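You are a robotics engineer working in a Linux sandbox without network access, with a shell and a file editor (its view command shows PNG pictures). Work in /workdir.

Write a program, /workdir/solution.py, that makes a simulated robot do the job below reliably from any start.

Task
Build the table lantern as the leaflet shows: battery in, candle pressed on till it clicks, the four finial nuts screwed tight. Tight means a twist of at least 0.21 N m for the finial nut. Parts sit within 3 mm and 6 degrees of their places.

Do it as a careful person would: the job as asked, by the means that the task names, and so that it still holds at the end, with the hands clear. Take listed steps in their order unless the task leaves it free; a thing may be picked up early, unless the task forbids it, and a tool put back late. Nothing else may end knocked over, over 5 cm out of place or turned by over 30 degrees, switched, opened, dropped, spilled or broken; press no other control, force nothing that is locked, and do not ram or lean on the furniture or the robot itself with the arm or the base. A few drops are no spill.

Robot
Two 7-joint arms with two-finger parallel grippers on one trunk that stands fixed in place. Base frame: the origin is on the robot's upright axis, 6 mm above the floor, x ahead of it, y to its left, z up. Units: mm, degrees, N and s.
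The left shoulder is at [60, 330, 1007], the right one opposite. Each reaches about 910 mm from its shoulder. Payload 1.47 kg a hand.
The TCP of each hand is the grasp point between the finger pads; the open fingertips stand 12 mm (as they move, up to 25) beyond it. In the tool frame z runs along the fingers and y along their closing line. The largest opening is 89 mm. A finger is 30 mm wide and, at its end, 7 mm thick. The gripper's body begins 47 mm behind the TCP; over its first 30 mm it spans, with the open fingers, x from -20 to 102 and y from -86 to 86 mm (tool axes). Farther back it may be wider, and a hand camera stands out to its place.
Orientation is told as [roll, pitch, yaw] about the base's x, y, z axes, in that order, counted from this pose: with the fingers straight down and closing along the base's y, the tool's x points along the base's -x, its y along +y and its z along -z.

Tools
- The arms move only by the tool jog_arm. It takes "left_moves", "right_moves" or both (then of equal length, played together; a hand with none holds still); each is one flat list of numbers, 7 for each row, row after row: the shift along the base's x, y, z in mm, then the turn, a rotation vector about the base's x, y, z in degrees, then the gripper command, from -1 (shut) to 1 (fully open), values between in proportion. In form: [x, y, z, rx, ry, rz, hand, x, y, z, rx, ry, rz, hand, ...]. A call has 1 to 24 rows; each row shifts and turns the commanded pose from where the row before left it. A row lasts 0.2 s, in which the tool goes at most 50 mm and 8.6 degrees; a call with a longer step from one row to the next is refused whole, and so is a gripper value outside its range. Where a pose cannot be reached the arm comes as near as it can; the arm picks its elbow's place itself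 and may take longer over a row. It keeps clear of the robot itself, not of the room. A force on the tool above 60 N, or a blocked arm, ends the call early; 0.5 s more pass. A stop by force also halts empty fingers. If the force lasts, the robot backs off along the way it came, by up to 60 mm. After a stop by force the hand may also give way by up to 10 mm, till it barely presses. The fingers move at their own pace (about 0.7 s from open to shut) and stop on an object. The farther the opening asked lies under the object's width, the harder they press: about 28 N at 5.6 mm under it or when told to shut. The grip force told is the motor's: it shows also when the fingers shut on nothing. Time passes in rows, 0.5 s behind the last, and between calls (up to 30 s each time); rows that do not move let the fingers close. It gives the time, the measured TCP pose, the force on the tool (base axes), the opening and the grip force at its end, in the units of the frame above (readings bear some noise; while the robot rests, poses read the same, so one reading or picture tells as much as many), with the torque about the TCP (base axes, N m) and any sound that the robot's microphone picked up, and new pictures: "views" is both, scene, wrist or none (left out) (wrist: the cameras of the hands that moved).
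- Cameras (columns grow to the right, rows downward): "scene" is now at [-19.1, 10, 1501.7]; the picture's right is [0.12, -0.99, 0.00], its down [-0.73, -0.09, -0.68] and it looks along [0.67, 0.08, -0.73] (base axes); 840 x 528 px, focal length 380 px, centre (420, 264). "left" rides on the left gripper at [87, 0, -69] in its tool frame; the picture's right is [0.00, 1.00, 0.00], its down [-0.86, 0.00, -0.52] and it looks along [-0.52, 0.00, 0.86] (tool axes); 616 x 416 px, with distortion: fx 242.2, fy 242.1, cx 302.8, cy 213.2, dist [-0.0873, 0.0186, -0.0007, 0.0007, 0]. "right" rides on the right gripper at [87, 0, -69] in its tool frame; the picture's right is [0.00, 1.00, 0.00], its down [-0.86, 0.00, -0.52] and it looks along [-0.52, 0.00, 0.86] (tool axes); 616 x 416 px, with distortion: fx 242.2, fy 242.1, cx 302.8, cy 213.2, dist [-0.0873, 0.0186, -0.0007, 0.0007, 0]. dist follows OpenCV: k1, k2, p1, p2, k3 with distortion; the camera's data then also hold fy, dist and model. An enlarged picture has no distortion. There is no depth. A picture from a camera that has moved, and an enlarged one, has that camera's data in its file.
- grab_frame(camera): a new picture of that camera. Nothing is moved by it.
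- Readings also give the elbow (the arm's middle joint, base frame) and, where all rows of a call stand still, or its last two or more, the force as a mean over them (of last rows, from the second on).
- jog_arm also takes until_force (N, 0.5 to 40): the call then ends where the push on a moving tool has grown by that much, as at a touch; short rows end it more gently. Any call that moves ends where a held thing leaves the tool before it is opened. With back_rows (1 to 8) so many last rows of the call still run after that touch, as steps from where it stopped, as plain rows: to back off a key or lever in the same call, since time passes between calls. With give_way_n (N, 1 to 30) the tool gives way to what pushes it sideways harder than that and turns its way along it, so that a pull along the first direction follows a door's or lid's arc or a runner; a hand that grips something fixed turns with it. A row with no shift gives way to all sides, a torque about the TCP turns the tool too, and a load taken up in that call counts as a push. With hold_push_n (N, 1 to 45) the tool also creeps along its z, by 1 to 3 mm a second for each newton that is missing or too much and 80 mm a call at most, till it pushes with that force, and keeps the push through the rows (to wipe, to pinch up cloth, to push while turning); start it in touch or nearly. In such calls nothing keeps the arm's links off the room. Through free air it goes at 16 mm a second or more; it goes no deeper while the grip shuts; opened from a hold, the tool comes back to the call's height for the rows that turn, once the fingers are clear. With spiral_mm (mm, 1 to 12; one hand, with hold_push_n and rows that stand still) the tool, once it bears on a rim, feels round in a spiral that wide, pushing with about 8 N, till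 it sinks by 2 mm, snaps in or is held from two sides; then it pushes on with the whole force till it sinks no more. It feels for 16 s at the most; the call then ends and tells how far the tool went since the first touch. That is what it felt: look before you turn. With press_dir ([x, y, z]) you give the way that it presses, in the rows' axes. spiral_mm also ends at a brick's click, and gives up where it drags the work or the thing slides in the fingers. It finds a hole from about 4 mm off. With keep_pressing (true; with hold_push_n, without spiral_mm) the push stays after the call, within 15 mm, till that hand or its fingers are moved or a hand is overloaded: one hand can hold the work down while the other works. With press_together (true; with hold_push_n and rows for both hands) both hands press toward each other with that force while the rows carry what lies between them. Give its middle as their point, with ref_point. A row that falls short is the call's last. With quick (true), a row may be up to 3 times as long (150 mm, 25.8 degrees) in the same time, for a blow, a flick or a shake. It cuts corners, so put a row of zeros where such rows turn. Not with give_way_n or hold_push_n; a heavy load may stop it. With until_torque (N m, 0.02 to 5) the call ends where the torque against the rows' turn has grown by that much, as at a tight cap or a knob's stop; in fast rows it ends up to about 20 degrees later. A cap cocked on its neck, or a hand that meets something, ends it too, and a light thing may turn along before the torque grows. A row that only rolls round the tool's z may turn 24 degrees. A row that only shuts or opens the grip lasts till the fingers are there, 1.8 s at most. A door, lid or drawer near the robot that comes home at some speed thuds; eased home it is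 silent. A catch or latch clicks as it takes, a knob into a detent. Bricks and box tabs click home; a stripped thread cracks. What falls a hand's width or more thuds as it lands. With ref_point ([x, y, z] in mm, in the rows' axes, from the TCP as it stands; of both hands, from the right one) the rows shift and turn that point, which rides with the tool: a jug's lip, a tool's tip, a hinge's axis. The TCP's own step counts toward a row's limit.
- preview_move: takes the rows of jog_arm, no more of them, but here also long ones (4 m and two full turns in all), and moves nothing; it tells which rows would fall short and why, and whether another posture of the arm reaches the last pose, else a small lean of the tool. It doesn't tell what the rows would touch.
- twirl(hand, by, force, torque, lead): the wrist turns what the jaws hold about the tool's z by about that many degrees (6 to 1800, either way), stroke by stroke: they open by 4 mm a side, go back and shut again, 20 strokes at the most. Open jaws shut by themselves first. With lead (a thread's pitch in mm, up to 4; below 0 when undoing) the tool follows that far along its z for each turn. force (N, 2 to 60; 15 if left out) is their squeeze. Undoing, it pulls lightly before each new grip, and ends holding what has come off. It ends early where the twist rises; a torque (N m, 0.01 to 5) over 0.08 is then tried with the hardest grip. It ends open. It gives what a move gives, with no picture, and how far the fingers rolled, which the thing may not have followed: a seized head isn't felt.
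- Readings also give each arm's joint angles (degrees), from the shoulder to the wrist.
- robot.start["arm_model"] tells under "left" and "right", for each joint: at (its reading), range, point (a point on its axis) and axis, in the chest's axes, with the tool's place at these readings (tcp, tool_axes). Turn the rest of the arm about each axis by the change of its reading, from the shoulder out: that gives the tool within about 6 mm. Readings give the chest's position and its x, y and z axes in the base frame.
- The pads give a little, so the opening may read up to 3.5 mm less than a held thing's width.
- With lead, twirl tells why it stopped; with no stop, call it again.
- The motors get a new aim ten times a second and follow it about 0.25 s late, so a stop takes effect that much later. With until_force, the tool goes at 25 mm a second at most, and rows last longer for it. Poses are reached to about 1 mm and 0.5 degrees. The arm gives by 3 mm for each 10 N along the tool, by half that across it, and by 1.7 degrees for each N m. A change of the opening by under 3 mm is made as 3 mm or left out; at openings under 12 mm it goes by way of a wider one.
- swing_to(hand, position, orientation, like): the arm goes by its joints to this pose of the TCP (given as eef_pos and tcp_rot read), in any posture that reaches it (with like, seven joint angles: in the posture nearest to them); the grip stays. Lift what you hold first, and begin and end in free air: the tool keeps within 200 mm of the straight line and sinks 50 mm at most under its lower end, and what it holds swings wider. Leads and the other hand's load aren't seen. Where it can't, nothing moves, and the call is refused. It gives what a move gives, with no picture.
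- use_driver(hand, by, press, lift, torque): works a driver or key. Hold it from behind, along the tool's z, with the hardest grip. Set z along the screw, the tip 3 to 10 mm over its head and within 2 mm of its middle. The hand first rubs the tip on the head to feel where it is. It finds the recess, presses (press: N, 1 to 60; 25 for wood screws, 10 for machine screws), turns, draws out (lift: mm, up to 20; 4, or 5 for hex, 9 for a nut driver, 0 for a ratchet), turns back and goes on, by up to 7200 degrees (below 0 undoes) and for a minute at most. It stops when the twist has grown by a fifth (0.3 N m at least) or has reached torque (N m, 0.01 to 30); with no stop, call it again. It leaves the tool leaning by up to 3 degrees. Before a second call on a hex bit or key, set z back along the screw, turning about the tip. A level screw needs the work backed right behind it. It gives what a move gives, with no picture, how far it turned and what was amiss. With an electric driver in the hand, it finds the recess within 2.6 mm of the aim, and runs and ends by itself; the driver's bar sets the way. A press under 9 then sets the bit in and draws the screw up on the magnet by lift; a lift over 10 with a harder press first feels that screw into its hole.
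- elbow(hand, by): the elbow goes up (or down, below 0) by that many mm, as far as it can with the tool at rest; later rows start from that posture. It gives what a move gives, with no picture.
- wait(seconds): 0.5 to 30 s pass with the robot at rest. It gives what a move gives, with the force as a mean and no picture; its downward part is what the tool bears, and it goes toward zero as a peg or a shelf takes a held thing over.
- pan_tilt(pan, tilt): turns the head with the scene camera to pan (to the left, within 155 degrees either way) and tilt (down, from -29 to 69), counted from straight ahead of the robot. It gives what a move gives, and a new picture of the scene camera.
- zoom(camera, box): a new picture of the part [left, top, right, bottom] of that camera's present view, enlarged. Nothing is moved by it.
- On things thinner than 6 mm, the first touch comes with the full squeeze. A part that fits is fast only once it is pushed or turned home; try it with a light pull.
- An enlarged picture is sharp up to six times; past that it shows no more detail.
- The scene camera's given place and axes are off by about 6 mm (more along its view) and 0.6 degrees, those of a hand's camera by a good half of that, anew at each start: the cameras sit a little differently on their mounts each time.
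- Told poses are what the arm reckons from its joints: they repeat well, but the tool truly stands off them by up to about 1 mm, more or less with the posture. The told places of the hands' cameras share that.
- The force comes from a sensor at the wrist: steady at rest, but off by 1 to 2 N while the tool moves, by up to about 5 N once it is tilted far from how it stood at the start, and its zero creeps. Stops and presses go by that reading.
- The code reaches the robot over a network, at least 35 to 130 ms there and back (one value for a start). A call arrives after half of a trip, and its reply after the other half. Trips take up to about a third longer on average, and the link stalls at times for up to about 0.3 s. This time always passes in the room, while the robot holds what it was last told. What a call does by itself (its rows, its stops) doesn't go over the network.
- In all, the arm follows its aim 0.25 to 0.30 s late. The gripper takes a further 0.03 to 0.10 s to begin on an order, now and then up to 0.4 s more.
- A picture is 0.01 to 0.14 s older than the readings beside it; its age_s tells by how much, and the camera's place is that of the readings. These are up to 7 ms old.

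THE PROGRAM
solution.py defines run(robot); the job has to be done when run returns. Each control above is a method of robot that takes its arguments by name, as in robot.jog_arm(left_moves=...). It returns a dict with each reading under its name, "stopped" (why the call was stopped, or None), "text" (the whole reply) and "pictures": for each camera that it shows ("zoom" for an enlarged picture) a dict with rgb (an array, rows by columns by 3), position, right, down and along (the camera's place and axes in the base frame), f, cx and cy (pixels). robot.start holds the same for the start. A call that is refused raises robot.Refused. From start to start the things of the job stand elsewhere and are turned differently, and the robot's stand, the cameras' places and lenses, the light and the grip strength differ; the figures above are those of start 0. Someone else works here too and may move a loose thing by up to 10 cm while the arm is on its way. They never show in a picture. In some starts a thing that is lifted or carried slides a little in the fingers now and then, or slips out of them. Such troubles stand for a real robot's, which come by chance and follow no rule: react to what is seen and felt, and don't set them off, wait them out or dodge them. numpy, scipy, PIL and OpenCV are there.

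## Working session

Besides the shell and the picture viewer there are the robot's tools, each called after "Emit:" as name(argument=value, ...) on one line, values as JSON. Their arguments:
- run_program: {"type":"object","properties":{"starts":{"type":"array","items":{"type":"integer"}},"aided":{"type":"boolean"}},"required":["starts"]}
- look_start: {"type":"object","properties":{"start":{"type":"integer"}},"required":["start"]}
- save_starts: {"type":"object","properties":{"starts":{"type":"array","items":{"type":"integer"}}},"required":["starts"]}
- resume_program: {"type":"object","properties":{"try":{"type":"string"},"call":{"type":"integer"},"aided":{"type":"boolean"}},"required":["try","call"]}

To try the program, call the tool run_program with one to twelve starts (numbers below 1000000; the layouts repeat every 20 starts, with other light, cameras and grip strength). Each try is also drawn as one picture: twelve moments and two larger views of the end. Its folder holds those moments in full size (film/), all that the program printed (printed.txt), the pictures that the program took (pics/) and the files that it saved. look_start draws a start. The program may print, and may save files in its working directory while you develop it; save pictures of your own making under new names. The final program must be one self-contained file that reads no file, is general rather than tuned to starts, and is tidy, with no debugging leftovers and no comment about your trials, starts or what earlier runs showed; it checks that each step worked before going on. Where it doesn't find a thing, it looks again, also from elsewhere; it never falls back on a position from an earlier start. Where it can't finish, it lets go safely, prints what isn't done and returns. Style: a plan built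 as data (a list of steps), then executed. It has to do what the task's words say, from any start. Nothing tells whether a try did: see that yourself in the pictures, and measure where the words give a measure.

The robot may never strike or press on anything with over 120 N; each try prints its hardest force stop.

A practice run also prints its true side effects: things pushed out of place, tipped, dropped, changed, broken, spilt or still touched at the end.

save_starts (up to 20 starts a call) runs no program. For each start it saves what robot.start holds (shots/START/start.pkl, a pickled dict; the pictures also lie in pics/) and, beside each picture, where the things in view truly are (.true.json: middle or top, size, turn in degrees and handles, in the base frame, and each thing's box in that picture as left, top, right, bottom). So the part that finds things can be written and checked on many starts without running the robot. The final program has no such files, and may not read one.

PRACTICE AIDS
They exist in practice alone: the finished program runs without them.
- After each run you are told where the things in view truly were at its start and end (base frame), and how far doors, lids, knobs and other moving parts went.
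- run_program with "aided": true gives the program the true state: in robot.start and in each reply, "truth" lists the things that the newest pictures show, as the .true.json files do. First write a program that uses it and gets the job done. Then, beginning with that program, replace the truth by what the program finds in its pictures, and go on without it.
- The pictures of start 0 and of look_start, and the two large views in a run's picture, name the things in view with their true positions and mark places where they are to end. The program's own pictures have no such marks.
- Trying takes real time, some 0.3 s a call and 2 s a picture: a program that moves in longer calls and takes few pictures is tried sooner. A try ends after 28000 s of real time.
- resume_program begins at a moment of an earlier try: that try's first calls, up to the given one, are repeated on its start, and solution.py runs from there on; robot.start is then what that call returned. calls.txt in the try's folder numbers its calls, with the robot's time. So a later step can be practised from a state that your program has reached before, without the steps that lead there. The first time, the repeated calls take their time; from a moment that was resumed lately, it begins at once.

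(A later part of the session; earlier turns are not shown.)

```bash
cd /workdir/dev; cat src/60_take.py src/65_push.py
```

```text
# ---------------------------------------------------------------- choosing a grip

BRINK = 14.0        # a board that lies over the table's edge keeps its middle this far inside


@dataclass
class Way:
    """How a part is handled: by which hand, its pose in the tool frame, and how it is turned when taken and when put."""
    part: Part
    hand: Hand
    hold: np.ndarray
    take: np.ndarray = None
    put: np.ndarray = None
    fall: float = 0.0
    placed: bool = False

    @property
    def width(self):
        return self.part.kind.width_along(self.hold[1, :3])

    @property
    def gape(self):
        return self.width + self.part.kind.play


def hold_for(kind, grip, lean):
    """The part's pose in the tool frame, from where the fingertips' lowest corner has to be."""
    sin, cos, span = np.sin(np.radians(lean)), np.cos(np.radians(lean)), kind.shoulder - kind.tips
    corner = max((span / 2 - 16 * sin) * sin / cos - 16 * cos, -0.22 * span * cos / max(sin, 1e-6)), 0, kind.tips
    return inv(shift(*grip) @ shift(*corner) @ pointing(0, lean) @ shift(16, 0, -fingertips(kind.width)))


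def usual_ways(job, part, leans):
    return [Way(part, hand, hold_for(part.kind, grip, lean))
            for hand in job.hands_for(part.place) for grip in part.kind.grips for lean in leans]


def makeshift_ways(job, part, pose):
    """Ways to take a part that lies anyhow: from every side, as deep as the things around it allow. The best come first."""
    kind, options = part.kind, []
    things = [thing for thing in job.things(part) if Body(kind.shape, pose).gap([thing], 50) < 50]
    for take, (facing, spots, bite), lean in itertools.product(kind.symmetries, kind.faces, range(0, 360, 15)):
        frame, width = facing @ turn(y=lean), kind.width_along(facing[:3, 1])
        tool = pose @ take @ frame
        if tilt_of(tool @ DOWN) > TILT_LIMIT:
            continue
        xs, _, zs = carry(inv(frame), spots).T
        sides = np.linspace(xs.min() - 8, xs.max() + 8, 9 if lean else 27)
        covered = np.abs(xs - sides[:, None]) < 14.5
        firsts = np.where(covered, zs, np.inf).min(1)
        ys = np.linspace(width / 2 + 2.5, (width + kind.play) / 2 + 7, 4)
        starts = [(side + x, y, first - 25) for side, first in zip(sides, firsts) for x in range(-16, 17, 4) for y in (*ys, *-ys)]
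        starts, rays = carry(tool, starts), np.tile(tool[:3, 2], (len(starts), 1))
        rooms = np.min([thing.hits(starts, rays, 1.4) for thing in things], axis=0).reshape(len(sides), -1).min(1) - 25
        for (side, under, first, room), depth in itertools.product(zip(sides, covered, firsts, rooms), (20, 12)):
            if depth < 20 and room < depth + 3:
                continue
            tips = min(first + min(room, depth), zs[under].max() + 8)
            held = under & (zs < tips - bite)
            span = np.hypot(np.ptp(xs[held]), np.ptp(zs[held])) if held.any() else 0
            if span >= 6:
                ease = min(span, 20) + 2 * min(tips - first, 10) - (tilt_of(tool @ DOWN) / 18) ** 2 - (tilt_of(frame @ DOWN) / 35) ** 2
                options.append((ease, take, inv(frame @ shift(side, 0, tips - fingertips(width)))))
    options.sort(key=lambda option: -option[0])
    return [Way(part, hand, hold, take) for _, take, hold in options for hand in job.hands_for(pose[:3, 3])]


def approach(tool):
    """From where the hand comes to this pose: a finger that has to get under a part comes along its own axis."""
    return tool @ shift(z=-40 * (abs(tool[2, 1]) > 0.15))


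def merit(job, way, pose, rise=12.0):
    """How well the hand can hold the part at this pose and rise from there; None where it cannot."""
    hand, things = way.hand, job.things(way.part)
    tool = pose @ inv(way.hold)
    top, near = shift(z=rise) @ tool, approach(tool)
    if not all(map(hand.reaches, (tool, top, near))) or hand.body(tool, way.gape).gap(things, 2) < 1.2:
        return None
    room = hand.body(shift(z=8) @ near, way.gape).gap(things, 10)
    passage = (hand.body(shift(z=height) @ near, way.gape) for height in (0, 30, 70, 120))
    if room < 4 or hand.forearm(tool).gap(things, 5) < 5 or any(body.gap([*things, Body(way.part.shape, pose)], 1) < 1 for body in passage):
        return None
    return 3 * room + min(hand.slack(tool), hand.slack(top), 25) - abs(hand.roll(tool)) / 10


def best_of(options):
    """The option of the highest merit among (merit, option) pairs, or None."""
    return max((pair for pair in options if pair[0] is not None), key=lambda pair: pair[0], default=(None, None))[1]


def plan_take(job, way, pose):
    """Tells whether the part can be taken at this pose. Boards sit loosely in their slots, so the hand may tip them a little."""
    kind = way.part.kind
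    for tips in ((0,), (-3, 3)) if kind.store == "rack" else ((0,),):
        takes = [spin @ turn(x=tip) for spin in kind.symmetries for tip in tips]
        way.take = best_of((merit(job, way, pose @ take), take) for take in takes)
        if way.take is not None:
            return True
    return False


def plan_put(job, way, seat):
    """Tells whether the part can be led to the seat, or so near it that it slides home by itself."""
    kind = way.part.kind
    for fall in np.arange(0, kind.fall + 1, 5):
        lowest, rise = job.lantern.pose @ seat @ shift(z=fall), kind.gates[0] + 6 - fall
        put = best_of((merit(job, way, lowest @ spin, rise), spin) for spin in kind.turns)
        if put is not None:
            way.put, way.fall = put, fall + 3 * (fall > 0)
            return True
    return False


def direct_way(job, part, pose, seat):
    """A way to take the part at this pose and to seat it in the same grip, or None."""
    ways = usual_ways(job, part, part.kind.leans)
    return next((way for way in ways if plan_take(job, way, pose) and plan_put(job, way, seat)), None)


def any_ways(job, part, pose):
    """All ways in which the part can be taken at this pose."""
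    yield from (way for way in usual_ways(job, part, (0, 10, 20, 30, 45)) if plan_take(job, way, pose))
    yield from (way for way in makeshift_ways(job, part, pose) if merit(job, way, pose @ way.take) is not None)


def free_spots(job, part, standing):
    """Poses in easy reach at which the part would stand or lie freely, the nearest first.

    Boards stand in the rack, or lie over the table's edge, where their faces can be gripped."""
    kind, things, table = part.kind, job.things(part), job.table.pose
    spots = [job.stores[kind.store].pose @ home for home in kind.homes if standing]
    if kind.store == "rack":
        spots += [table @ shift(BRINK, y) @ kind.lying(yaw) for y in range(-540, 541, 60) for yaw in (45, 135) if not standing]
    else:
        restings = [np.eye(4)] if standing else [kind.lying(yaw) for yaw in range(0, 360, 90) if kind.topples]
        for x, y, resting in itertools.product(range(30, 260, 20), range(-300, 401, 20), restings):
            spot = table @ shift(x, y)
            floors = floor_under(things, patch(spot, *np.ptp(carry(resting, kind.shape.corners)[:, :2], axis=0) + 20))
            if np.ptp(floors) < 1 and abs(floors[0] - spot[2, 3]) < PLATE + 2 and x > 0.7 * kind.height:
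                spots.append(shift(z=floors[0] - spot[2, 3]) @ spot @ resting)
    free = []
    for spot in sorted(spots, key=lambda spot: norm(spot[:3, 3] - part.place)):
        if (max(hand.slack(shift(*spot[:3, 3] + 40 * UP) @ DOWN) for hand in job.hands) > 3 * MARGIN
                and all(norm(step_between(spot, other)) > 35 for other in free)
                and Body(kind.shape, shift(z=7 if kind.store == "tray" else 17) @ spot).gap(things, 7) > 6):
            free.append(spot)
    return free


def plan_rest(job, way, spots, seat):
    """The first of the spots at which the part can be put down and taken anew for its seat, and its pose as it is let go.

    Squat parts may be let go leaning, since they right themselves. Spots that lead nowhere are struck from the list."""
    part, kind = way.part, way.part.kind
    leans = (0, 25, -25) if kind in (BATTERY, NUT) and spots and tilt_of(spots[0]) < 1 and tilt_of(way.hold @ DOWN) > 50 else (0,)
    fingers = way.hand.body(inv(way.hold), way.gape)
    fingers = carry(fingers.pose, fingers.shape.skin[fingers.shape.skin[:, 2] > -20])
    for lean, spot in itertools.product(leans, spots[:]):
        poses = [spot @ spin @ shift(z=kind.width / 2 * np.sin(np.radians(abs(lean)))) @ turn(y=lean) for spin in kind.turns]
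        floor = Body(kind.shape, spot).corners[:, 2].min()
        pose = best_of((merit(job, way, pose), pose) for pose in poses if (fingers @ pose[2, :3]).min() + pose[2, 3] > floor + 1)
        if pose is not None:
            if seat is None or direct_way(job, part, spot, seat) or tilt_of(spot) > 1 and relay_way(job, part, spot, seat, (True,)):
                return spot, pose
            spots[:] = [other for other in spots if other is not spot]
    return None


def relay_way(job, part, pose, seat, stances=(True, False)):
    """A way to take the part at this pose and to put it down, standing or else lying, where it can be gripped better."""
    for standing in stances:
        spots = free_spots(job, part, standing)
        for way in any_ways(job, part, pose):
            if plan_rest(job, way, spots, seat):
                return way
    return None


def choose_way(job, parts, seat):
    ways = (plan(job, part, part.straightened, seat) for plan in (direct_way, relay_way) for part in parts)
    return next(filter(None, ways), None)
# ---------------------------------------------------------------- pushing a part to where it can be gripped

STRIDE = 5.0
STANCES = ((90, 0), (-90, 0), (0, 44), (180, 44), (0, 0), (180, 0))     # roll against the push, and opening
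SLANTS = [(0, 0), (0, 15), (0, 35), (20, 0), (-20, 0), (20, 20), (-20, 20), (35, 0), (-35, 0), (0, 55)]   # sideways, outward


class Relief:
    """The heights of the things on the table, as seen from above."""
    CORNER, CELL, CELLS = np.array([300.0, -760.0]), 2.0, (340, 760)

    def __init__(self, things):
        self.heights = np.zeros(self.CELLS, np.float32)
        for index in range(self.CELLS[0]):
            cells = np.c_[np.full(self.CELLS[1], index), np.arange(self.CELLS[1])]
            starts, rays = np.c_[self.CORNER + self.CELL * cells, np.full(len(cells), 2000)], np.tile(-UP, (len(cells), 1))
            self.heights[index] = 2000 - np.min([thing.hits(starts, rays) for thing in things], axis=0, initial=2000)
        self.swollen = cv2.dilate(self.heights, np.ones((3, 3)))

    def lifts(self, points, offsets, wary=False):
        """How far the points, moved by each offset, have to be raised to rest on the things; wary keeps them clear of steps."""
        cells = (points[:, :2] + np.asarray(offsets)[:, None, :2] - self.CORNER) / self.CELL
        xs, ys = np.moveaxis(np.clip(np.round(cells), 0, np.subtract(self.CELLS, 1)).astype(int), -1, 0)
        return ((self.swollen if wary else self.heights)[xs, ys] - points[:, 2]).max(1)


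def underside(body, pitch, inset=0):
    """Points of the body as seen from below, without the outermost inset rows."""
    low, high = body.corners.min(0) - pitch, body.corners.max(0) + pitch
    xs, ys = np.mgrid[low[0]:high[0]:pitch, low[1]:high[1]:pitch]
    zs = body.hits(np.c_[xs.ravel(), ys.ravel(), 0 * xs.ravel()], np.tile(UP, (xs.size, 1))).reshape(xs.shape)
    return np.dstack([xs, ys, zs])[cv2.erode(np.isfinite(zs).astype(np.uint8), np.ones((2 * inset + 1,) * 2)) > 0]


@dataclass
class Stance:
    """A hand behind a part, with its fingertips at height 0. They bear on the part between its sole and its brim."""
    hand: Hand
    opening: float
    tool: np.ndarray
    sole: float
    brim: float
    keen: bool      # the edge that leads is the lowest

    @cached_property
    def below(self):
        body = self.hand.body(self.tool, self.opening)
        skin = carry(self.tool, body.shape.skin)
        return np.r_[underside(body, 5), skin[skin[:, 2] < 45]]


@dataclass
class Push:
    """A straight push of a part that has been moved by offset. With a side, it rears a board up against a wall at its end."""
    offset: np.ndarray
    yaw: float
    length: float
    side: float = 0.0
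    reared: np.ndarray = None
    stance: Stance = None
    height: float = 0.0

    @property
    def toward(self):
        return carry(turn(z=self.yaw), (1, 0, 0))

    def arc(self, height):
        """The shifts of a fingertip, this high above the board's foot, that pinch the board against the wall and raise it."""
        angles = np.linspace(np.arcsin(np.clip((height - 1) / self.side, 0, 1)), np.pi / 2, 19)
        backs = (self.side - 2.5) * np.cos(angles) + 4 * np.sin(angles)
        rises = (self.side - 2.5) * np.sin(angles) + np.cos(angles) - height
        return np.outer(backs[0] + 2.5 * np.cos(angles[0]) - backs, self.toward) + np.outer(np.maximum(rises, 0), UP)


class Pusher:
    """Finds the shortest series of pushes after which a part can be gripped."""

    def __init__(self, job, part):
        self.job, self.part, self.relief = job, part, Relief(job.things(part))
        self.skin, self.below = carry(part.pose, part.shape.skin), underside(part, 1.5, inset=1)
        self.board = part.kind.store == "rack"
        self.yaws = [yaw_of(thing.pose) + angle for thing in (*job.stores.values(), job.lantern)
                     for angle in range(0, 360, 45 if thing is job.lantern else 90)]

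    def inside(self, offsets):
        return carry(inv(self.job.table.pose), self.part.middle + offsets)[..., 0]

    @lru_cache
    def stances(self, yaw):
        part, found = self.part, []
        frame = upright(*part.middle[:2], 0, yaw)
        xs, ys, zs = carry(inv(frame), self.skin).T
        for (aside, out), (roll, opening), hand in itertools.product(SLANTS, STANCES, self.job.hands_for(part.middle)):
            tool = turn(*carry(turn(z=wrap(yaw, 90)), (aside, -out, 0))) @ pointing(yaw + roll)
            fingers = carry(inv(turn(z=yaw)) @ tool, hand_shape(opening).skin)
            lowest = fingers[:, 2].min()
            tips = fingers[fingers[:, 2] < lowest + 4]
            ahead = np.abs(ys) < np.ptp(tips[:, 1]) / 2 + 3
            if np.ptp(ys) < opening + 25 * (opening > 0) or opening and abs(tool[2, 1]) > 0.03:
                continue
            near = fingers[fingers[:, 2] < lowest + np.ptp(zs[ahead]) + 1]
            tool = shift(*carry(frame, (xs[ahead].min() - 4 - near[:, 0].max(), -tips[:, 1].mean(), -lowest))) @ tool
            rear = zs[ahead & (xs < xs[ahead].min() + 6)]
            if abs(hand.roll(tool)) < ROLL_LIMIT and hand.body(shift(z=rear.min()) @ tool, opening).gap([part], 1) == 1:
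                keen = tips[tips[:, 2] < lowest + 1, 0].max() > tips[:, 0].max() - 1.5
                found.append(Stance(hand, opening, tool, rear.min(), rear.max() - 2.5, keen))
        return found

    def pushes(self, offset):
        """The pushes for which the part itself has room."""
        lengths = np.arange(0, 91, STRIDE)
        for yaw in self.yaws:
            offsets = offset + np.outer(lengths, carry(turn(z=yaw), (1, 0, 0)))
            brink = BRINK if self.board and not self.part.stands else min(self.inside(offset), 70)
            blocked = (np.diff(self.relief.lifts(self.below, offsets)) > 1.5) | (self.inside(offsets[1:]) < brink)
            room = lengths[np.argmax(np.r_[blocked, True])]
            yield from (Push(offset, yaw, length) for length in {15, 30, 60, room} if 15 <= length <= room)
            if self.board and abs(self.part.pose[2, 1]) > 0.6:
                yield from self.rearings(offset, yaw, room)

    def rearings(self, offset, yaw, room):
        """The push that rears the board up, if a side of the rack or the tray stands square across its way."""
        part, kind = self.part, self.part.kind
        floor = self.skin[:, 2].min() + np.diff(self.relief.lifts(self.below, [0 * offset, offset]))[0]
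        frame = upright(*(part.middle + offset)[:2], floor, yaw)
        starts, rays = carry(frame, [(0, y, z) for y in (-25, 0, 25) for z in (3, 7)]), np.tile(frame[:3, 0], (6, 1))
        walls = np.min([store.hits(starts, rays) for store in self.job.stores.values()], axis=0)
        half = carry(inv(frame), self.skin + offset)[:, 0].max()
        if walls.max() < half + room + 2 * STRIDE and np.ptp(walls) < 0.5:
            sideways = abs(part.pose[:3, 0] @ frame[:3, 0]) > 0.71
            side = np.ptp(kind.shape.corners, axis=0)[0 if sideways else 2]
            reared = frame @ upright(walls[0] - 2.5, 0, side / 2, 90) @ turn(y=90 * sideways) @ shift(z=-kind.height / 2)
            yield Push(offset, yaw, max(walls[0] + half - side, 0), side, reared)

    def equip(self, push):
        """Gives the push a stance and a height at which the hand has room all the way; tells whether there is one."""
        offsets = push.offset + np.outer(np.linspace(0, push.length + 4, int(push.length / STRIDE) + 2), push.toward)
        levels = np.minimum.accumulate(self.relief.lifts(self.below, offsets)) - self.relief.lifts(self.below, 0 * offsets[:1])
        for stance in self.stances(push.yaw):
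            rough = shift(*offsets[0] + (stance.sole + levels[0]) * UP) @ stance.tool
            if push.side and not stance.keen or not stance.hand.reaches(rough):
                continue
            height = max(self.relief.lifts(stance.below, offsets, wary=True).max() + 1.2, stance.sole + levels[-1] - 9 * (push.side > 0))
            route = np.r_[offsets[[0, -1]], offsets[-1] + push.arc(1)[3::3] if push.side else np.zeros((0, 3))]
            if (height < stance.brim + levels[-1] and (self.relief.lifts(stance.below, route, wary=True) < height + route[:, 2]).all()
                    and all(stance.hand.reaches(shift(*offset + height * UP) @ stance.tool) for offset in route)):
                push.stance, push.height = stance, height
                return True
        return False

    def first_push(self):
        job, part, order, visited = self.job, self.part, itertools.count(), {(0, 0)}
        queue = [(0, next(order), 0, None, None)]
        while queue and len(visited) < (500 if part.kind is PANEL else 150):
            _, _, cost, push, first = heapq.heappop(queue)
            end = push.offset + push.length * push.toward if push else np.zeros(3)
            if push:
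                cell = tuple(np.round(end[:2] / 14))
                if not push.side and cell in visited or not self.equip(push):
                    continue
                pose = push.reared if push.side else shift(*end + self.relief.lifts(self.below, [end])[0] * UP) @ part.pose
                hopeless = part.kind is PANEL and abs(pose[2, 1]) > 0.9 and self.inside(end) > BRINK + 10
                if not hopeless and any(any_ways(job, part, pose)):
                    log("push to", end, cost, len(visited), push.side)
                    return first
                if push.side:
                    continue
                visited.add(cell)
            for step in self.pushes(end):
                total = cost + 50 + step.length
                heapq.heappush(queue, (total - 150 * (step.side == part.kind.height), next(order), total, step, first or step))
        return None


def shove(job, part, push):
    """Pushes the part with the fingertips, which first feel for what is under them, and finds it again."""
    hand, tool = job.use(push.stance.hand), shift(z=push.height) @ push.stance.tool
    log("shove", hand.side, push.stance.opening, to_vector(tool), push.yaw, push.length, push.side, push.height - job.table.place[2])
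    hand.travel(hand.eased(shift(z=part.corners[:, 2].max() + 30 - push.height) @ tool, (0, 0, 25)), job.things(), push.stance.opening)
    if hand.follow([shift(z=5) @ tool], 4, until_force=5):
        hand.failures.append(tool)
    else:
        if hand.follow([shift(z=-4) @ tool], 1, until_force=3):
            tool = shift(z=hand.pose[2, 3] + 1 - tool[2, 3]) @ tool
        hand.follow([tool])
        hand.move((push.length + 4 + 5 * (push.side > 0)) * push.toward, 2, until_force=5)
        if push.side and np.abs(np.cross(UP, push.toward) @ part.pose[:3, :3]).max() > 0.96:
            hand.follow([shift(*offset) @ hand.pose for offset in push.arc(push.height - Body(part.shape, push.reared).corners[:, 2].min())], 2)
            hand.move(8 * UP, 1)
        else:
            hand.move(2 * UP - 4 * push.toward)
    job.lose(part)
    take_stock(job)
```

```bash
cd /workdir/dev; cat src/70_seat.py src/90_plan.py
```

```text
# ---------------------------------------------------------------- taking, carrying and putting down

LOOPS = (1.0, 1.5, 2.0, 2.5, 3.0)   # radii with which a blocked part feels for its way


def take(job, way):
    """Picks the part up."""
    part, kind, hand = way.part, way.part.kind, job.use(way.hand)
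    near = approach(part.straightened @ way.take @ inv(way.hold))
    bottom, top = np.sort(part.corners[:, 2])[[0, -1]] - carry(near, hand.body(near, way.gape).shape.skin)[:, 2].min()
    hand.travel(hand.eased(shift(z=max(top + 22, bottom + 85)) @ near, way.hold[:3, 3]), job.things(), way.gape)
    sight_loose(job, part)
    pose = part.straightened @ way.take
    tool = pose @ inv(way.hold)
    near = shift(*kind.height * (part.pose - part.straightened)[:3, 2]) @ approach(tool)
    if not hand.follow([hand.eased(shift(z=top + 6) @ near, way.hold[:3, 3]), near, *stretch(near, tool)], 5, until_force=5):
        hand.settle(tool, tolerance=0.5)
    arrived = norm(step_between(hand.pose, tool)) < 3
    if arrived:
        hand.grip(0)
    if not way.width - 4 < hand.opening < way.width + 2:
        hand.failures.append(tool)
        hand.grip(way.gape)
        hand.follow([approach(hand.pose)], 10)
        job.lose(part)
        raise Setback(f"the fingers {'did not close on' if arrived else 'met something beside'} the {kind.name}")
    job.loose.remove(part)
    job.way, hand.load, hand.hold = way, part, inv(hand.pose) @ pose
    hand.hold[1, 3] = way.hold[1, 3]
    hand.move(14 * UP, 5)


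def sight_hold(job, hand, views):
    """Measures how the part sits in the fingers; it may have slid down or swung between the pads."""
    part, pads = hand.load, hand.pose @ shift(z=17)
    part.pose = hand.pose @ hand.hold
    spread, pivot = np.array([2, 0.6, 2, 0.8, 2, 0.8 * (part.kind.fold > 0)]), carry(inv(part.pose), pads[:3, 3])
    for drops, swings in (((0,), (0,)), ((-4, 0, 4, 8, 12), (-8, -4, 0, 4, 8))):
        starts = [shift(z=-drop) @ pads @ turn(y=swing) @ inv(pads) @ hand.pose @ hand.hold for drop in drops for swing in swings]
        part.pose = hand.pose @ hand.hold
        share = fit_best(views, part, starts, job.things(), spread, 2.5, pivot)
        if share > 0.7:
            break
    hand.hold = inv(hand.pose) @ part.pose
    part.expect(0.3 * spread, pivot)


def sight_lantern(job, views, others):
    """Fits the lantern, and the far cameras to it."""
    lantern = job.lantern
    lantern.pose = upright(*lantern.place[:2], job.table.place[2], yaw_of(lantern.pose))
    fit(views, [lantern.expect((1.5, 1.5, 0.6, 0, 0, 0.6))], others, slack=3)
    if support(views, lantern, others, least=0) < SEEN:
        raise Setback("the lantern is not where it was")
    for view in views:
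        view.sag.expect(view.sag.spread / 4)


def sight_load(job, hand, seat, close):
    """Measures the held part and the lantern in the same pictures; from close by, only the mouth of the guide counts."""
    part, lantern = hand.load, job.lantern
    mouth = carry(seat @ shift(z=part.kind.gates[0]), part.shape.corners[::2])
    views = job.views(np.r_[part.corners, carry(lantern.pose, mouth)], 14)
    sight_lantern(job, views, [part, *job.loose])
    sight_hold(job, hand, views)
    if close:
        near = Body(lantern.shape.between(mouth.min(0) - 20, mouth.max(0) + 20), lantern.pose, (1, 1, 0.6, 0, 0, 0.3))
        for view in views[1:]:
            view.sag.expect(FAR_SAG)
        fit(views, [part, near], job.loose, slack=1.2)
        lantern.pose, hand.hold = near.pose, inv(hand.pose) @ part.pose


def tool_over(hand, target, height):
    """The tool's pose that holds its load this high over the target."""
    return hand.eased(shift(z=height) @ target @ inv(hand.hold), hand.hold[:3, 3])


def aim(hand, target, height):
    goal = tool_over(hand, target, height)
    if hand.follow([goal], 4, until_force=5):
        raise Setback(f"the {hand.load.kind.name} met something on its way down")
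    hand.settle(goal, hand.hold[:3, 3])
    hand.tare = hand.force
    log("aimed", to_vector(inv(target) @ hand.load.pose))


def bring_over(job, way, seat):
    """Sets the held part exactly over the mouth of its guide."""
    hand, lantern, gate = way.hand, job.lantern, way.part.kind.gates[0]
    clear, put = lantern.shape.corners[-1, 2] + 20 - seat[2, 3], None
    while put is None or not np.allclose(put, way.put):
        put = way.put
        hand.travel(tool_over(hand, lantern.pose @ seat @ put, clear), job.things())
        sight_load(job, hand, seat @ put, close=False)
        if way.part.shape.apart(way.hold, hand.hold) > 3:
            way.hold = hand.hold
            plan_put(job, way, seat)
    descent = [tool_over(hand, lantern.pose @ seat @ put, height) for height in np.linspace(clear, gate + 14, 5)]
    if hand.follow(descent, 5, until_force=5):
        raise Setback(f"the {way.part.kind.name} met something on its way down")
    sight_load(job, hand, seat @ put, close=True)
    aim(hand, lantern.pose @ seat @ put, gate + 3)


def wriggle(hand, radius, guided):
    """Presses lightly and leads the held part's foot round a small loop; a guided part is swayed about the grip."""
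    start, foot = hand.pose, hand.load.place
    size = norm(hand.load.shape.corners[-1, :2])
    poses = []
    for index in range(11):
        offset = carry(turn(z=45 * index + 100 * radius), (radius * (0 < index < 10), 0, 0))
        twist = min(30 * radius / size, 2.5) * np.sin(0.4 * np.pi * index) * (hand.load.kind.fold > 0)
        sway = np.degrees(np.cross(offset, UP) / (start[2, 3] - foot[2])) if guided else np.zeros(3)
        poses.append(stepped(start, np.r_[offset * (not guided) - 2 * UP, sway + twist * UP]))
    hand.follow(poses)


def lower(hand, target, gates, goal, enough):
    """Lowers the held part toward the goal's height over the target, slowly at each gate.

    Where it is blocked above the height that is enough, it feels for its way. Returns the height that it got to."""
    part, blocked_at, tries = hand.load, np.inf, 0
    while True:
        hand.relax()
        height, steps = part.place[2] - target[2, 3], []
        while height > goal or not steps:
            pace = 1 if any(-2 < height - gate < 8 for gate in (*gates, 0)) else min(5, max(1, height - goal))
            steps.append(np.r_[0, 0, -pace, 0, 0, 0])
            height -= pace
        hand.jog(steps, until_force=3.5)
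        height = part.place[2] - target[2, 3]
        log("lower", goal, to_vector(inv(target) @ part.pose), hand.force - hand.tare)
        if height < enough:
            return height
        blocked_at, tries = height, 0 if height < blocked_at - 2 else tries + 1
        if tries == len(LOOPS):
            raise Setback(f"the {part.kind.name} does not go in")
        hand.relax()
        wriggle(hand, LOOPS[tries], guided=part.kind is POST and height < 60)


def put_down(job, seat):
    """Puts the held part on a free spot, from which it can be taken anew for this seat."""
    way, hand, part = job.way, job.way.hand, job.way.part
    rest = plan_rest(job, way, free_spots(job, part, True), seat) or plan_rest(job, way, free_spots(job, part, False), seat)
    if rest is None:
        raise Setback(f"there is no room to put the {part.kind.name} down")
    spot, pose = rest
    gate = 10 * (part.kind.store == "rack")
    hand.travel(tool_over(hand, pose, gate + 25), job.things())
    sight_hold(job, hand, job.views(part.corners))
    aim(hand, pose, gate + 4)
    lower(hand, pose, (gate,), goal=-5, enough=5)
    hand.let_go()
    part.pose = spot
    job.loose.insert(0, part)
    job.way = None


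def make_room(job, parts):
    """Pushes one of the parts, none of which can be gripped where it is."""
    for part in sorted(parts, key=lambda part: part.stands):
        push = Pusher(job, part).first_push()
        if push:
            return shove(job, part, push)
    job.lose(parts[0])
    raise Setback(f"the {parts[0].kind.name} lies where it cannot be gripped")


def fetch(job, kind, seat):
    """Gets a part of this kind into a grip in which it can be seated. One that lies by the lantern comes first."""
    for _ in range(24):
        if job.way is None:
            parts = [part for part in job.loose if part.kind is kind]
            parts = [part for part in parts if part.gap([job.lantern]) < 15] or parts
            way = choose_way(job, parts, seat)
            if way is None:
                make_room(job, parts)
            else:
                log("way", way.hand.side, to_vector(way.hold), "direct" * (way.put is not None))
                take(job, way)
        elif job.way.put is None:
            put_down(job, seat)
        else:
            return job.way
    raise Impasse(f"the {kind.name} cannot be gripped for its seat")


# ---------------------------------------------------------------- seating and fastening

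TIGHT = 0.21        # N m
SNUG = 0.27         # N m, the twist aimed at
FIRM = 48.0         # N, enough for any push fit
SEATED = 2.0        # mm


def set_home(job, way, seat):
    """Guides the part down to its seat, or as far as the hand can follow it."""
    hand, kind = way.hand, way.part.kind
    if way.fall:
        lower(hand, job.lantern.pose @ seat, kind.gates, goal=way.fall, enough=kind.fall + 6)
    elif lower(hand, job.lantern.pose @ seat, kind.gates, goal=-6, enough=6) > SEATED:
        sight_load(job, hand, seat, close=False)
        lower(hand, job.lantern.pose @ seat, kind.gates, goal=-6, enough=SEATED)


def set_on(job, way, seat):
    """Sets the part on what it is to be fastened to."""
    gates = way.part.kind.gates
    lower(way.hand, job.lantern.pose @ seat, gates, goal=gates[0] - 9, enough=gates[0] - 2)


def start_in(job, way, seat):
    """Starts the battery in its tight ring."""
    way.hand.move(-6 * UP, 1, until_force=3)
    way.hand.press(9)


def inspect(job, part, seat):
    """Looks how high a part that has been let go sits over its seat; it counts as lost if it is not there."""
    lantern, kind = job.lantern, part.kind
    if job.busy:
        job.busy.rise(lantern.place[2] + max(lantern.shape.corners[-1, 2], seat[2, 3] + kind.height + 8) + 42)
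    starts = [lantern.pose @ seat @ shift(z=height) for height in np.arange(0, min(kind.gates[0], 70) + 2, 4)]
    last, part.pose = part.pose, starts[0]
    views = job.views(np.r_[part.corners, carry(starts[-1], part.shape.corners)], 25)
    sight_lantern(job, views, [part, *job.loose])
    if fit_best(views, part, starts, job.things(), (0.7, 0.7, 2, 1, 1, 1.5 * (kind.fold > 0)), 2) < CLEARLY_SEEN - 0.02:
        part.pose, job.way = last, None
        job.lost.append(part)
        raise Setback(f"the {kind.name} is not on its seat")
    log("inspect", kind.name, to_vector(inv(lantern.pose @ seat) @ part.pose))
    return (inv(lantern.pose @ seat) @ part.pose)[2, 3]


def come_onto(job, part, seat, opening, tips):
    """Brings an upright hand over a placed part, with its fingertips so high above the part's underside."""
    hold = inv(shift(*part.kind.grips[0][:2], tips) @ DOWN @ shift(z=-fingertips(opening)))
    target = upright(*(job.lantern.pose @ seat)[:2, 3], part.place[2], yaw_of(job.lantern.pose @ seat))
    for hand in sorted(job.hands, key=lambda hand: hand is not job.busy):
        spin = best_of((merit(job, Way(part, hand, hold), target @ spin, 4), spin) for spin in part.kind.turns)
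        if spin is not None:
            break
    else:
        raise Setback(f"no hand can get at the {part.kind.name}")
    clear = max(job.lantern.corners[-1, 2], part.corners[:, 2].max()) + 15 - target[2, 3] - tips
    job.use(hand).travel(hand.eased(shift(z=clear) @ target @ spin @ inv(hold), hold[:3, 3]), [*job.things(), part])
    hand.grip(max(opening, 30))
    height = inspect(job, part, seat)
    tool = job.lantern.pose @ seat @ shift(z=height) @ spin @ inv(hold)
    hand.grip(opening)
    if hand.follow([hand.eased(shift(z=rise) @ tool, hold[:3, 3]) for rise in np.linspace(clear, 0, 5)], 5, until_force=5):
        raise Setback(f"the fingers met something above the {part.kind.name}")
    hand.settle(tool, hold[:3, 3], tolerance=0.5)
    hand.tare = hand.force
    return hand


def press_on_top(job, part, seat, opening, top, force, done=lambda: False):
    """Presses with the fingertips on the part, top mm above its underside."""
    hand = come_onto(job, part, seat, opening, top + 5)
    hand.move(-10 * UP, 1.5, until_force=4)
    hand.press(force, done)
    hand.move(8 * UP, 4)


def nudge(job, part, seat, height):
    """Helps a part down that has stuck short of its seat."""
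    press_on_top(job, part, seat, 9 * (part.kind is POST), part.kind.height, 12)


def press_in(job, part, seat, height):
    press_on_top(job, part, seat, 0, 21, FIRM)


def click_on(job, part, seat, height):
    def clicked():
        return any(word in sound for sound in job.link.sounds for word in ("snap", "click"))
    if not clicked() or height > SEATED:
        press_on_top(job, part, seat, 20, 55, FIRM, clicked)
    if not clicked():
        raise Setback("the candle does not click")


def turning(degrees, rows=1):
    return [np.r_[0, 0, 0, -degrees * UP]] * rows


def regrip_nut(hand):
    """Turns the open hand back and takes the hardest grip; returns the torque that it read before."""
    hand.grip(NUT.width + NUT.play)
    hand.jog(turning(min(hand.roll(hand.pose) - 50, 0) / 12, 12) + turning(0))
    idle = hand.torque[2]
    hand.grip(0)
    hand.relax()
    return idle


def tighten(job, hand):
    """Turns the nut on by small steps and returns the most twist that it has borne.

    It stops where the lantern turns along. Where the pads slip early, they hold better in a long brisk stroke."""
    idle, twists, yaw = regrip_nut(hand), [0.0], yaw_of(job.lantern.pose)
    for step in range(1, 13):
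        hand.jog(turning(4) + turning(0, 2))
        twists.append(hand.torque[2] - idle)
        if step % 3 == 0:
            relocate(job, job.lantern, "lantern")
        if np.mean(twists[-2:]) >= SNUG or abs(wrap(yaw_of(job.lantern.pose) - yaw)) > 4:
            log("twists", np.array(twists))
            log("along", wrap(yaw_of(job.lantern.pose) - yaw))
            return max(twists)
    log("twists", np.array(twists))
    log("along", wrap(yaw_of(job.lantern.pose) - yaw))
    for asked in (SNUG, TIGHT + 0.03, TIGHT + 0.01):
        regrip_nut(hand)
        if max(twists) < asked and "torque" in str(hand.jog(turning(8, 8), until_torque=asked)):
            twists.append(asked)
        hand.jog(turning(16, 6))
    log("stroke", max(twists))
    return max(twists)


def screw_tight(job, part, seat, height):
    """Runs the nut down its thread and tightens it."""
    hand = come_onto(job, part, seat, NUT.width + NUT.play, NUT.tips)
    for _ in range(4):
        if job.link("twirl", hand=hand.side, by=1800, force=20, torque=0.12, lead=1.0)["stopped"]:
            break
    twist = tighten(job, hand)
    hand.grip(NUT.width + NUT.play)
    relocate(job, job.lantern, "lantern")
    if twist < TIGHT:
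        raise Setback(f"the nut bears only {twist:.2f} N m")


def mount(job, kind, index, insert, fasten):
    """Fetches a part, seats it, fastens it and checks it; after a setback it goes on from where the part is."""
    seat = kind.seats[index]
    way = fetch(job, kind, seat)
    part = way.part
    if way.hand.load is not None:
        bring_over(job, way, seat)
        job.link.sounds.clear()
        way.placed = True
        insert(job, way, seat @ way.put)
        way.hand.let_go()
    height = inspect(job, part, seat)
    if fasten is not nudge or height > SEATED:
        fasten(job, part, seat, height)
        if inspect(job, part, seat) > SEATED:
            raise Setback(f"the {kind.name} does not sit down on its seat")
    job.lantern.shape = Shape().include(job.lantern.shape).include(kind.shape, seat)
    job.seated.append((kind, seat))
    job.way = None
# ---------------------------------------------------------------- the plan

@dataclass
class Step:
    name: str
    action: callable
    arguments: tuple = ()


PLAN = [
    Step("find the kit", survey),
    Step("draw the base within reach", draw_base),
    Step("calibrate the cameras", calibrate),
    Step("battery in", mount, (BATTERY, 0, start_in, press_in)),
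    Step("candle pressed on", mount, (CANDLE, 0, set_on, click_on)),
    *(Step(f"post {index + 1}", mount, (POST, index, set_home, nudge)) for index in range(4)),
    *(Step(f"skirt board {index + 1}", mount, (SKIRT, index, set_home, nudge)) for index in range(4)),
    *(Step(f"lattice panel {index + 1}", mount, (PANEL, index, set_home, nudge)) for index in range(4)),
    Step("top frame", mount, (FRAME, 0, set_home, nudge)),
    *(Step(f"finial nut {index + 1} tight", mount, (NUT, index, set_on, screw_tight)) for index in range(4)),
    Step("roof", mount, (ROOF, 0, set_home, nudge)),
    Step("hands clear", Job.rest),
]
ATTEMPTS = 10


def back_off(job):
    """Draws the working hand straight up; a held part that will not come along is left where it sticks."""
    hand = job.busy
    if hand is None or job.table is None:
        return
    top = job.lantern.corners[-1, 2] + 20
    if hand.load is not None and hand.load.place[2] < top - 5:
        if "force" in str(hand.rise(hand.pose[2, 3] + top - hand.load.place[2], until_force=12)) and hand.force[2] < -5:
            hand.let_go()
    if hand.load is None:
        hand.grip(max(hand.asked, min(hand.opening + 12, OPEN)))
        hand.rise(top + 45)


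def regroup(job, attempt):
    """Gets ready for another attempt; a part still in the hand is given a new grip at every second one."""
    back_off(job)
    if job.busy and job.busy.load is not None:
        relocate(job, job.lantern, "lantern")
        if attempt % 2 == 0:
            job.way.hold, job.way.put = job.busy.hold, None
    elif len(job.stores) == 2:
        if job.way and not job.way.placed:
            job.lost.append(job.way.part)
            job.way = None
        take_stock(job)


def perform(job, step):
    for attempt in range(ATTEMPTS):
        try:
            if attempt:
                regroup(job, attempt)
            step.action(job, *step.arguments)
            return True
        except Setback as setback:
            print(f"{step.name}: {setback}")
        except Impasse as impasse:
            print(f"{step.name}: {impasse}")
            break
    return False


def give_up(job):
    """Puts down what is held and takes the hands away."""
    def unload(job):
        if job.busy and job.busy.load is not None:
            put_down(job, None)
    for action in (back_off, unload, back_off, Job.rest):
        try:
            action(job)
        except Setback as setback:
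            print(f"giving up: {setback}")


def execute(job, plan):
    for index, step in enumerate(plan):
        if not perform(job, step):
            give_up(job)
            print("Not done:", "; ".join(left.name for left in plan[index:]))
            return
    print("The lantern is built.")


def run(robot):
    execute(Job(robot), PLAN)
```

```bash
cd /workdir/dev; cat t_dev.py c_loop.py res.sh res2.sh out.sh cl.sh; cat c.py; ls -d ../runs/* 2>/dev/null | tail -5; ls ..
```

```text
# ======== development wrapper (not part of the final program)
import builtins as _bi, pickle as _pk, time as _time, sys as _sys, os as _os, io as _io, traceback as _tb
np.set_printoptions(precision=2,suppress=True,linewidth=200)
_CFG={}
_N=[0]; _LOG=[None]; _JOB=[None]; _PICS=[True]
def log(*a):
    _bi.print("[%d]"%_N[0],*a,file=_LOG[0] or _sys.stdout,flush=True)
_DROP=[None]; _carrying=[False]; _cross=Hand.cross
def _cross2(s,*a,**k):
    _carrying[0]=True
    try: return _cross(s,*a,**k)
    finally: _carrying[0]=False
Hand.cross=_cross2
def _truth(job,part):
    key={'battery':'battery','candle':'candle','post':'post','skirt board':'skirt','lattice panel':'lattice','top frame':'frame','finial nut':'nut','roof':'roof'}[part.kind.name]
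    T=[t for t in job.link.reading.get('truth') or [] if key in t['name']]
    if T: t=min(T,key=lambda t:norm(t['centre']-part.middle)); return 'TRUTH miss %s yaw %s tilt %s'%((part.middle-t['centre']).round(1),t.get('yaw'),t.get('tilt'))
    return ''
class _Rec:
    def __init__(s,robot):
        s.r=robot; s.start=robot.start; s.Refused=robot.Refused; s.f=open('rec.pkl','wb'); s.dump('start',{},robot.start)
    def dump(s,name,kw,r):
        r=dict(r)
        if 'pictures' in r:
            r['pictures']={k:{**v,'rgb':cv2.imencode('.png',np.asarray(v['rgb']),[cv2.IMWRITE_PNG_COMPRESSION,1])[1]} for k,v in r['pictures'].items()}
        _pk.dump((name,kw,r),s.f); s.f.flush()
    def __getattr__(s,name):
        def call(**kw):
            if name=='jog_arm' and _DROP[0] is not None and _JOB[0].busy and _JOB[0].busy.load is not None and _carrying[0]:
                key=_JOB[0].busy.side+'_moves'; m=np.reshape(kw[key],(-1,7)).copy(); k=int(_DROP[0]*len(m)); _DROP[0]=None
                log('INJECT drop at row',k,'of',len(m)); m=m[:k+3]; m[k:,6]=2*(_JOB[0].busy.opening+8)/OPEN-1
                call(**{key:m.ravel().tolist()}); return call(**{key:[0,0,0,0,0,0,-1]})
            _N[0]+=1
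            try: r=getattr(s.r,name)(**kw)
            except s.Refused as e:
                s.dump(name,kw,{'refused':str(e)}); log('REFUSED',name,e); raise
            s.dump(name,kw,r); _note(name,kw,r); return r
        return call
def _note(name,kw,r):
    if name in ('zoom','grab_frame','pan_tilt','wait','preview_move'): return
    side=kw.get('hand') or ('left' if 'left_moves' in kw else 'right' if 'right_moves' in kw else (_JOB[0].busy.side if _JOB[0] and _JOB[0].busy else 'left'))
    extra=[l for l in r.get('text','').split('\n') if not l.startswith(('t:','left_','right_','chest','head','left joints','right joints'))and l.strip()]
    m=np.reshape(kw.get(side+'_moves',np.zeros(7)),(-1,7))
    log('  .',name[:5],side[0],len(m),m[:,:3].sum(0).round(1),{k:v for k,v in kw.items() if 'moves' not in k and k not in('hand','like','position','orientation')} or '','t',r['t'],r[side+'_eef_pos'],r[side+'_tcp_rot'],'F',r[side+'_contact_force'],'w',r[side+'_grip_width'],' | '.join(extra).replace("stopped in row","STOP").replace("the force on the tool changed by as much as was asked; the commanded pose now lies","")[:600])
def _overlay(view,bodies,others):
    im=cv2.resize((255*(view.rgb/255.)**0.7).astype(np.uint8),None,fx=1.5,fy=1.5,interpolation=cv2.INTER_CUBIC)
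    for b,c in zip(bodies,itertools.cycle([(0,255,0),(0,200,255),(255,0,255)])):
        for u,v in view.pixels(carry(b.pose,view.visible(b,[*bodies,*others])[:,:3])):
            cv2.circle(im,(int(round(((u+.5)*1.5-.5)*16)),int(round(((v+.5)*1.5-.5)*16))),14,c,-1,cv2.LINE_AA,4)
    return im
def _dump(tag,views,bodies,others):
    if not _PICS[0]: return
    ims=[_overlay(v,bodies,others) for v in views[:3]]; h=max(i.shape[0] for i in ims)
    cv2.imwrite('dbg_%04d_%s.jpg'%(_N[0],tag),np.concatenate([np.pad(i,((0,h-len(i)),(0,0),(0,0))) for i in ims],1)[...,::-1],[cv2.IMWRITE_JPEG_QUALITY,88])
def _name(b): return b.kind.name.split()[-1] if hasattr(b,'kind') else 'lantern' if _JOB[0] and b is _JOB[0].lantern else 'body'
_depth=[0]; _track=track; _fit=fit; _perform=perform
def track(views,body,others,*a,**k):
    _depth[0]+=1; before=body.pose
    try: s=_track(views,body,others,*a,**k)
    finally: _depth[0]-=1
    log('track',_name(body),a[:2],'sup %.2f'%s,np.array([support([v],body,others,0) for v in views[:4]]),to_vector(body.pose),'moved',to_vector(inv(before)@body.pose)); _dump('track',views,[body],others); return s
_fit_best=fit_best
def fit_best(views,body,starts,others,*a,**k):
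    _depth[0]+=1; before=body.pose
    try: s=_fit_best(views,body,starts,others,*a,**k)
    finally: _depth[0]-=1
    if _depth[0]==0:
        log('best',_name(body),len(starts),'sup %.2f'%s,np.array([support([v],body,others,0) for v in views[:4]]),'moved',to_vector(inv(before)@body.pose)); _dump('best',views,[body,_JOB[0].lantern],others)
    return s
def fit(views,bodies,others=(),**k):
    before=[b.pose for b in bodies]; _fit(views,bodies,others,**k)
    if _depth[0]==0:
        for b,p in zip(bodies,before): log('fit',_name(b),'sup',np.array([support([v],b,[*bodies,*others],0) for v in views[:4]]),to_vector(b.pose),'moved',to_vector(inv(p)@b.pose))
        for c in k.get('cameras',()): log('   mount',c.name,to_vector(c.mount.pose))
        if len(bodies)>1 or k.get('cameras'): _dump('fit',views,bodies,others)
class _P(_pk.Pickler):
    def persistent_id(s,o):
        if isinstance(o,Link): return 'link'
        if isinstance(o,Kind): return 'kind:'+o.name
        if isinstance(o,type) and globals().get(o.__name__) is o and o.__module__==Job.__module__: return 'class:'+o.__name__
class _U(_pk.Unpickler):
    def persistent_load(s,i):
        return s.link if i=='link' else [k for k in KINDS if k.name==i[5:]][0] if i.startswith('kind:') else globals()[i[6:]]
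def perform(job,step):
    i=PLAN.index(step) if step in PLAN else -1
    with open('state_%02d.pkl'%i,'wb') as f: _P(f).dump((_N[0],job))
    log('STEP',i,step.name,'t',job.link.reading['t'],'cpu %.0f'%_time.process_time(),'real %.0f'%(_time.time()-_T0))
    return _perform(job,step)
def print(*a):
    log("SAY",*a)
    if not _CFG.get("drops"): _sys.stdout.write(" ".join(map(str,a))[:150]+"\n")
def _mend(job):
    if not hasattr(job,'seated'):
        job.stores['tray'].shape=TRAY; job.seated=[(k,seat) for k in KINDS for seat in k.seats[:len(k.seats)-sum(p.kind is k for p in job.loose)]]
    for p in job.loose+job.lost: p.shape=p.kind.shape
def _restore(robot,path):
    u=_U(open(path,'rb')); u.link=Link(robot); _N[0],job=u.load(); _mend(job); return job
def _main(robot,cfg):
    global _T0
    _T0=_time.time(); first=0
    if cfg.get('state'): job=_restore(robot,cfg['state']); first=cfg.get('first') or int(cfg['state'][-6:-4])
    else: job=Job(robot)
    _JOB[0]=job
    if cfg.get('pre'): cfg['pre'](job)
    execute(job,[s for i,s in enumerate(PLAN) if first<=i<cfg.get('until',99) and i not in cfg.get('skip',())])
    if cfg.get('post'): cfg['post'](job)
    log('END t',job.link.reading['t'],'cpu %.0f'%_time.process_time(),'real %.0f'%(_time.time()-_T0))
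def run(robot):
    cv2.setNumThreads(1); _LOG[0]=open('log.txt','w'); _pk.dump({k:v for k,v in _CFG.items() if not callable(v)},open('cfg.pkl','wb'))
    try: _main(_Rec(robot),_CFG)
    except Exception: log(_tb.format_exc()); _sys.stdout.write(_tb.format_exc()[-500:])
# drop-and-recover test: each step of the given kinds has its part dropped n times before it is seated
_T={'left':0,'part':None,'n':0,'dice':None}; _bring=bring_over; _choose=choose_way; _perform2=perform; _room=make_room; _hunt=hunt
def _save(job,k):
    with open('state_%02d.pkl'%k,'wb') as f: _P(f).dump((_N[0],job))
def bring_over(job,way,seat):
    if _T['part'] is not None: log('RESULT',_T['n'],way.part.kind.name,'regained')
    if _T['left']>0:
        _T['left']-=1; _T['n']+=1; _T['part']=way.part; _T['fresh']=True; _DROP[0]=_T['dice'].uniform(*_CFG.get('share',(0.05,1)))
    _bring(job,way,seat)
def choose_way(job,parts,seat):
    live=[p for p in job.loose if p.kind is parts[0].kind and not getattr(p,'dead',0)]
    if not live: raise Impasse('none left')
    t=_time.process_time(); way=_choose(job,[p for p in live if p is _T['part']] or live,seat); log('chose in %.0f s'%(_time.process_time()-t)); return way
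def make_room(job,parts): _room(job,[_T['part']] if _T['part'] else parts)
def hunt(job,part):
    _hunt(job,part); log('FOUND',_T['n'],part.kind.name,(part.middle-job.table.place[2]*UP).round(1),'up',part.pose[2,:3],_truth(job,part))
    if _T.pop('fresh',0): _save(job,30+_T['n']); log('STEP',30+_T['n'],'found, in step',_T['step'])
def perform(job,step):
    _T['dice']=_T['dice'] or np.random.default_rng(int(abs(sum(job.link.reading['left_eef_pos']))*10)+_CFG.get('seed',0)); _T['step']=PLAN.index(step)
    kind=step.arguments[0] if step.arguments else None
    _T['left']=_CFG.get('drops',{}).get(kind.name.split()[-1],0) if kind else 0; _T['part']=job.loose[-1] if _CFG.pop('stray',0) else None
    if _perform2(job,step): 
        if kind: log('RESULT',_T['n'],kind.name,'seated')
        return True
    if kind is None or _CFG.get('once'): return False
    log('RESULT',_T['n'],kind.name,'FAILED'); give_up(job); job.lost=[]; job.way=None
    if _T['part'] is not None: _T['part'].dead=1
    return True
def _lays(*poses):
    """instead of being dropped, the parts are let go at these poses (functions of job)"""
    poses=list(poses); inner=bring_over
    def over(job,way,seat):
        if _T['left']>0 and poses:
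            if _T['part'] is not None: log('RESULT',_T['n'],way.part.kind.name,'regained')
            _T['left']-=1; _T['n']+=1; _T['part']=way.part; _T['fresh']=True; pose=poses.pop(0)(job); hand=way.hand
            pose=min((pose@s for s in way.part.kind.turns),key=lambda p:abs(hand.roll(p@inv(hand.hold))))
            hand.travel(tool_over(hand,pose,0),job.things()); hand.load=None; hand.grip(70); hand.move(100*UP); raise Setback('laid down')
        _T['left']=0; inner(job,way,seat)
    globals()['bring_over']=over
#!/bin/bash
# res.sh RUN STEP [extra python]: builds solution.py to resume at that step's saved state; prints try and call
d=$(ls -d /workdir/runs/$1*); s=$(printf '%s/state_%02d.pkl' $d $2)
printf '_CFG.update(state="%s")\n%s\n' "$s" "$3" > /workdir/dev/c.py
cd /workdir/dev; python3 build.py t_dev.py c_loop.py c.py; echo $(basename $d) $(grep "STEP $2 " $d/log.txt | head -1)
#!/bin/bash
# res2.sh RUN STATE [extra python]: resumes a drop test after its hunt
d=$(ls -d /workdir/runs/$1*); s=$(printf '%s/state_%02d.pkl' $d $2); l=$(grep "STEP $2 " $d/log.txt | head -1); f=${l##* }
printf '_CFG.update(state="%s",first=%d,until=%d,stray=1,once=1,pre=lambda job:(job.lose(job.loose[-1]),take_stock(job)))\n%s\n' "$s" $f $((f+1)) "$3" > /workdir/dev/c.py
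cd /workdir/dev; python3 build.py t_dev.py c_loop.py c.py; echo $(basename $d) $l
#!/bin/bash
# out.sh RUN: the course of the drop tests
for d in /workdir/runs/$1*; do echo == $(basename $d); grep -E "\] (RESULT|FOUND|SAY|way|shove|push to|END)|Traceback|Error" $d/log.txt | grep -v "slipped out" | sed 's/  */ /g; s/\[ /[/g' | cut -c1-${2:-150}; done
#!/bin/bash
# cl.sh RUN FROMCALL TOCALL [width]
awk -v a=$2 -v b=$3 -F'[][]' '$2+0>=a && $2+0<=b' $(ls -d /workdir/runs/$1*)/log.txt | sed 's/  */ /g; s/\[ /[/g; s/jog_a //; s/ t [0-9.]* / /' | cut -c1-${4:-200}
_CFG.update(state="/workdir/runs/042_start23/state_09.pkl")
_CFG.update(until=11,drops={"board":1}); ATTEMPTS=4; _lays(lambda j:j.stores["rack"].pose@upright(-55,62,22,90)@turn(x=-25), lambda j:upright(720,-40,j.table.place[2]+15,20)@turn(x=35))
../runs/043_start2
../runs/043_start3
../runs/044_start4
../runs/044_start5
../runs/045_start23
dev
pics
runs
shots
solution.py
start0
```

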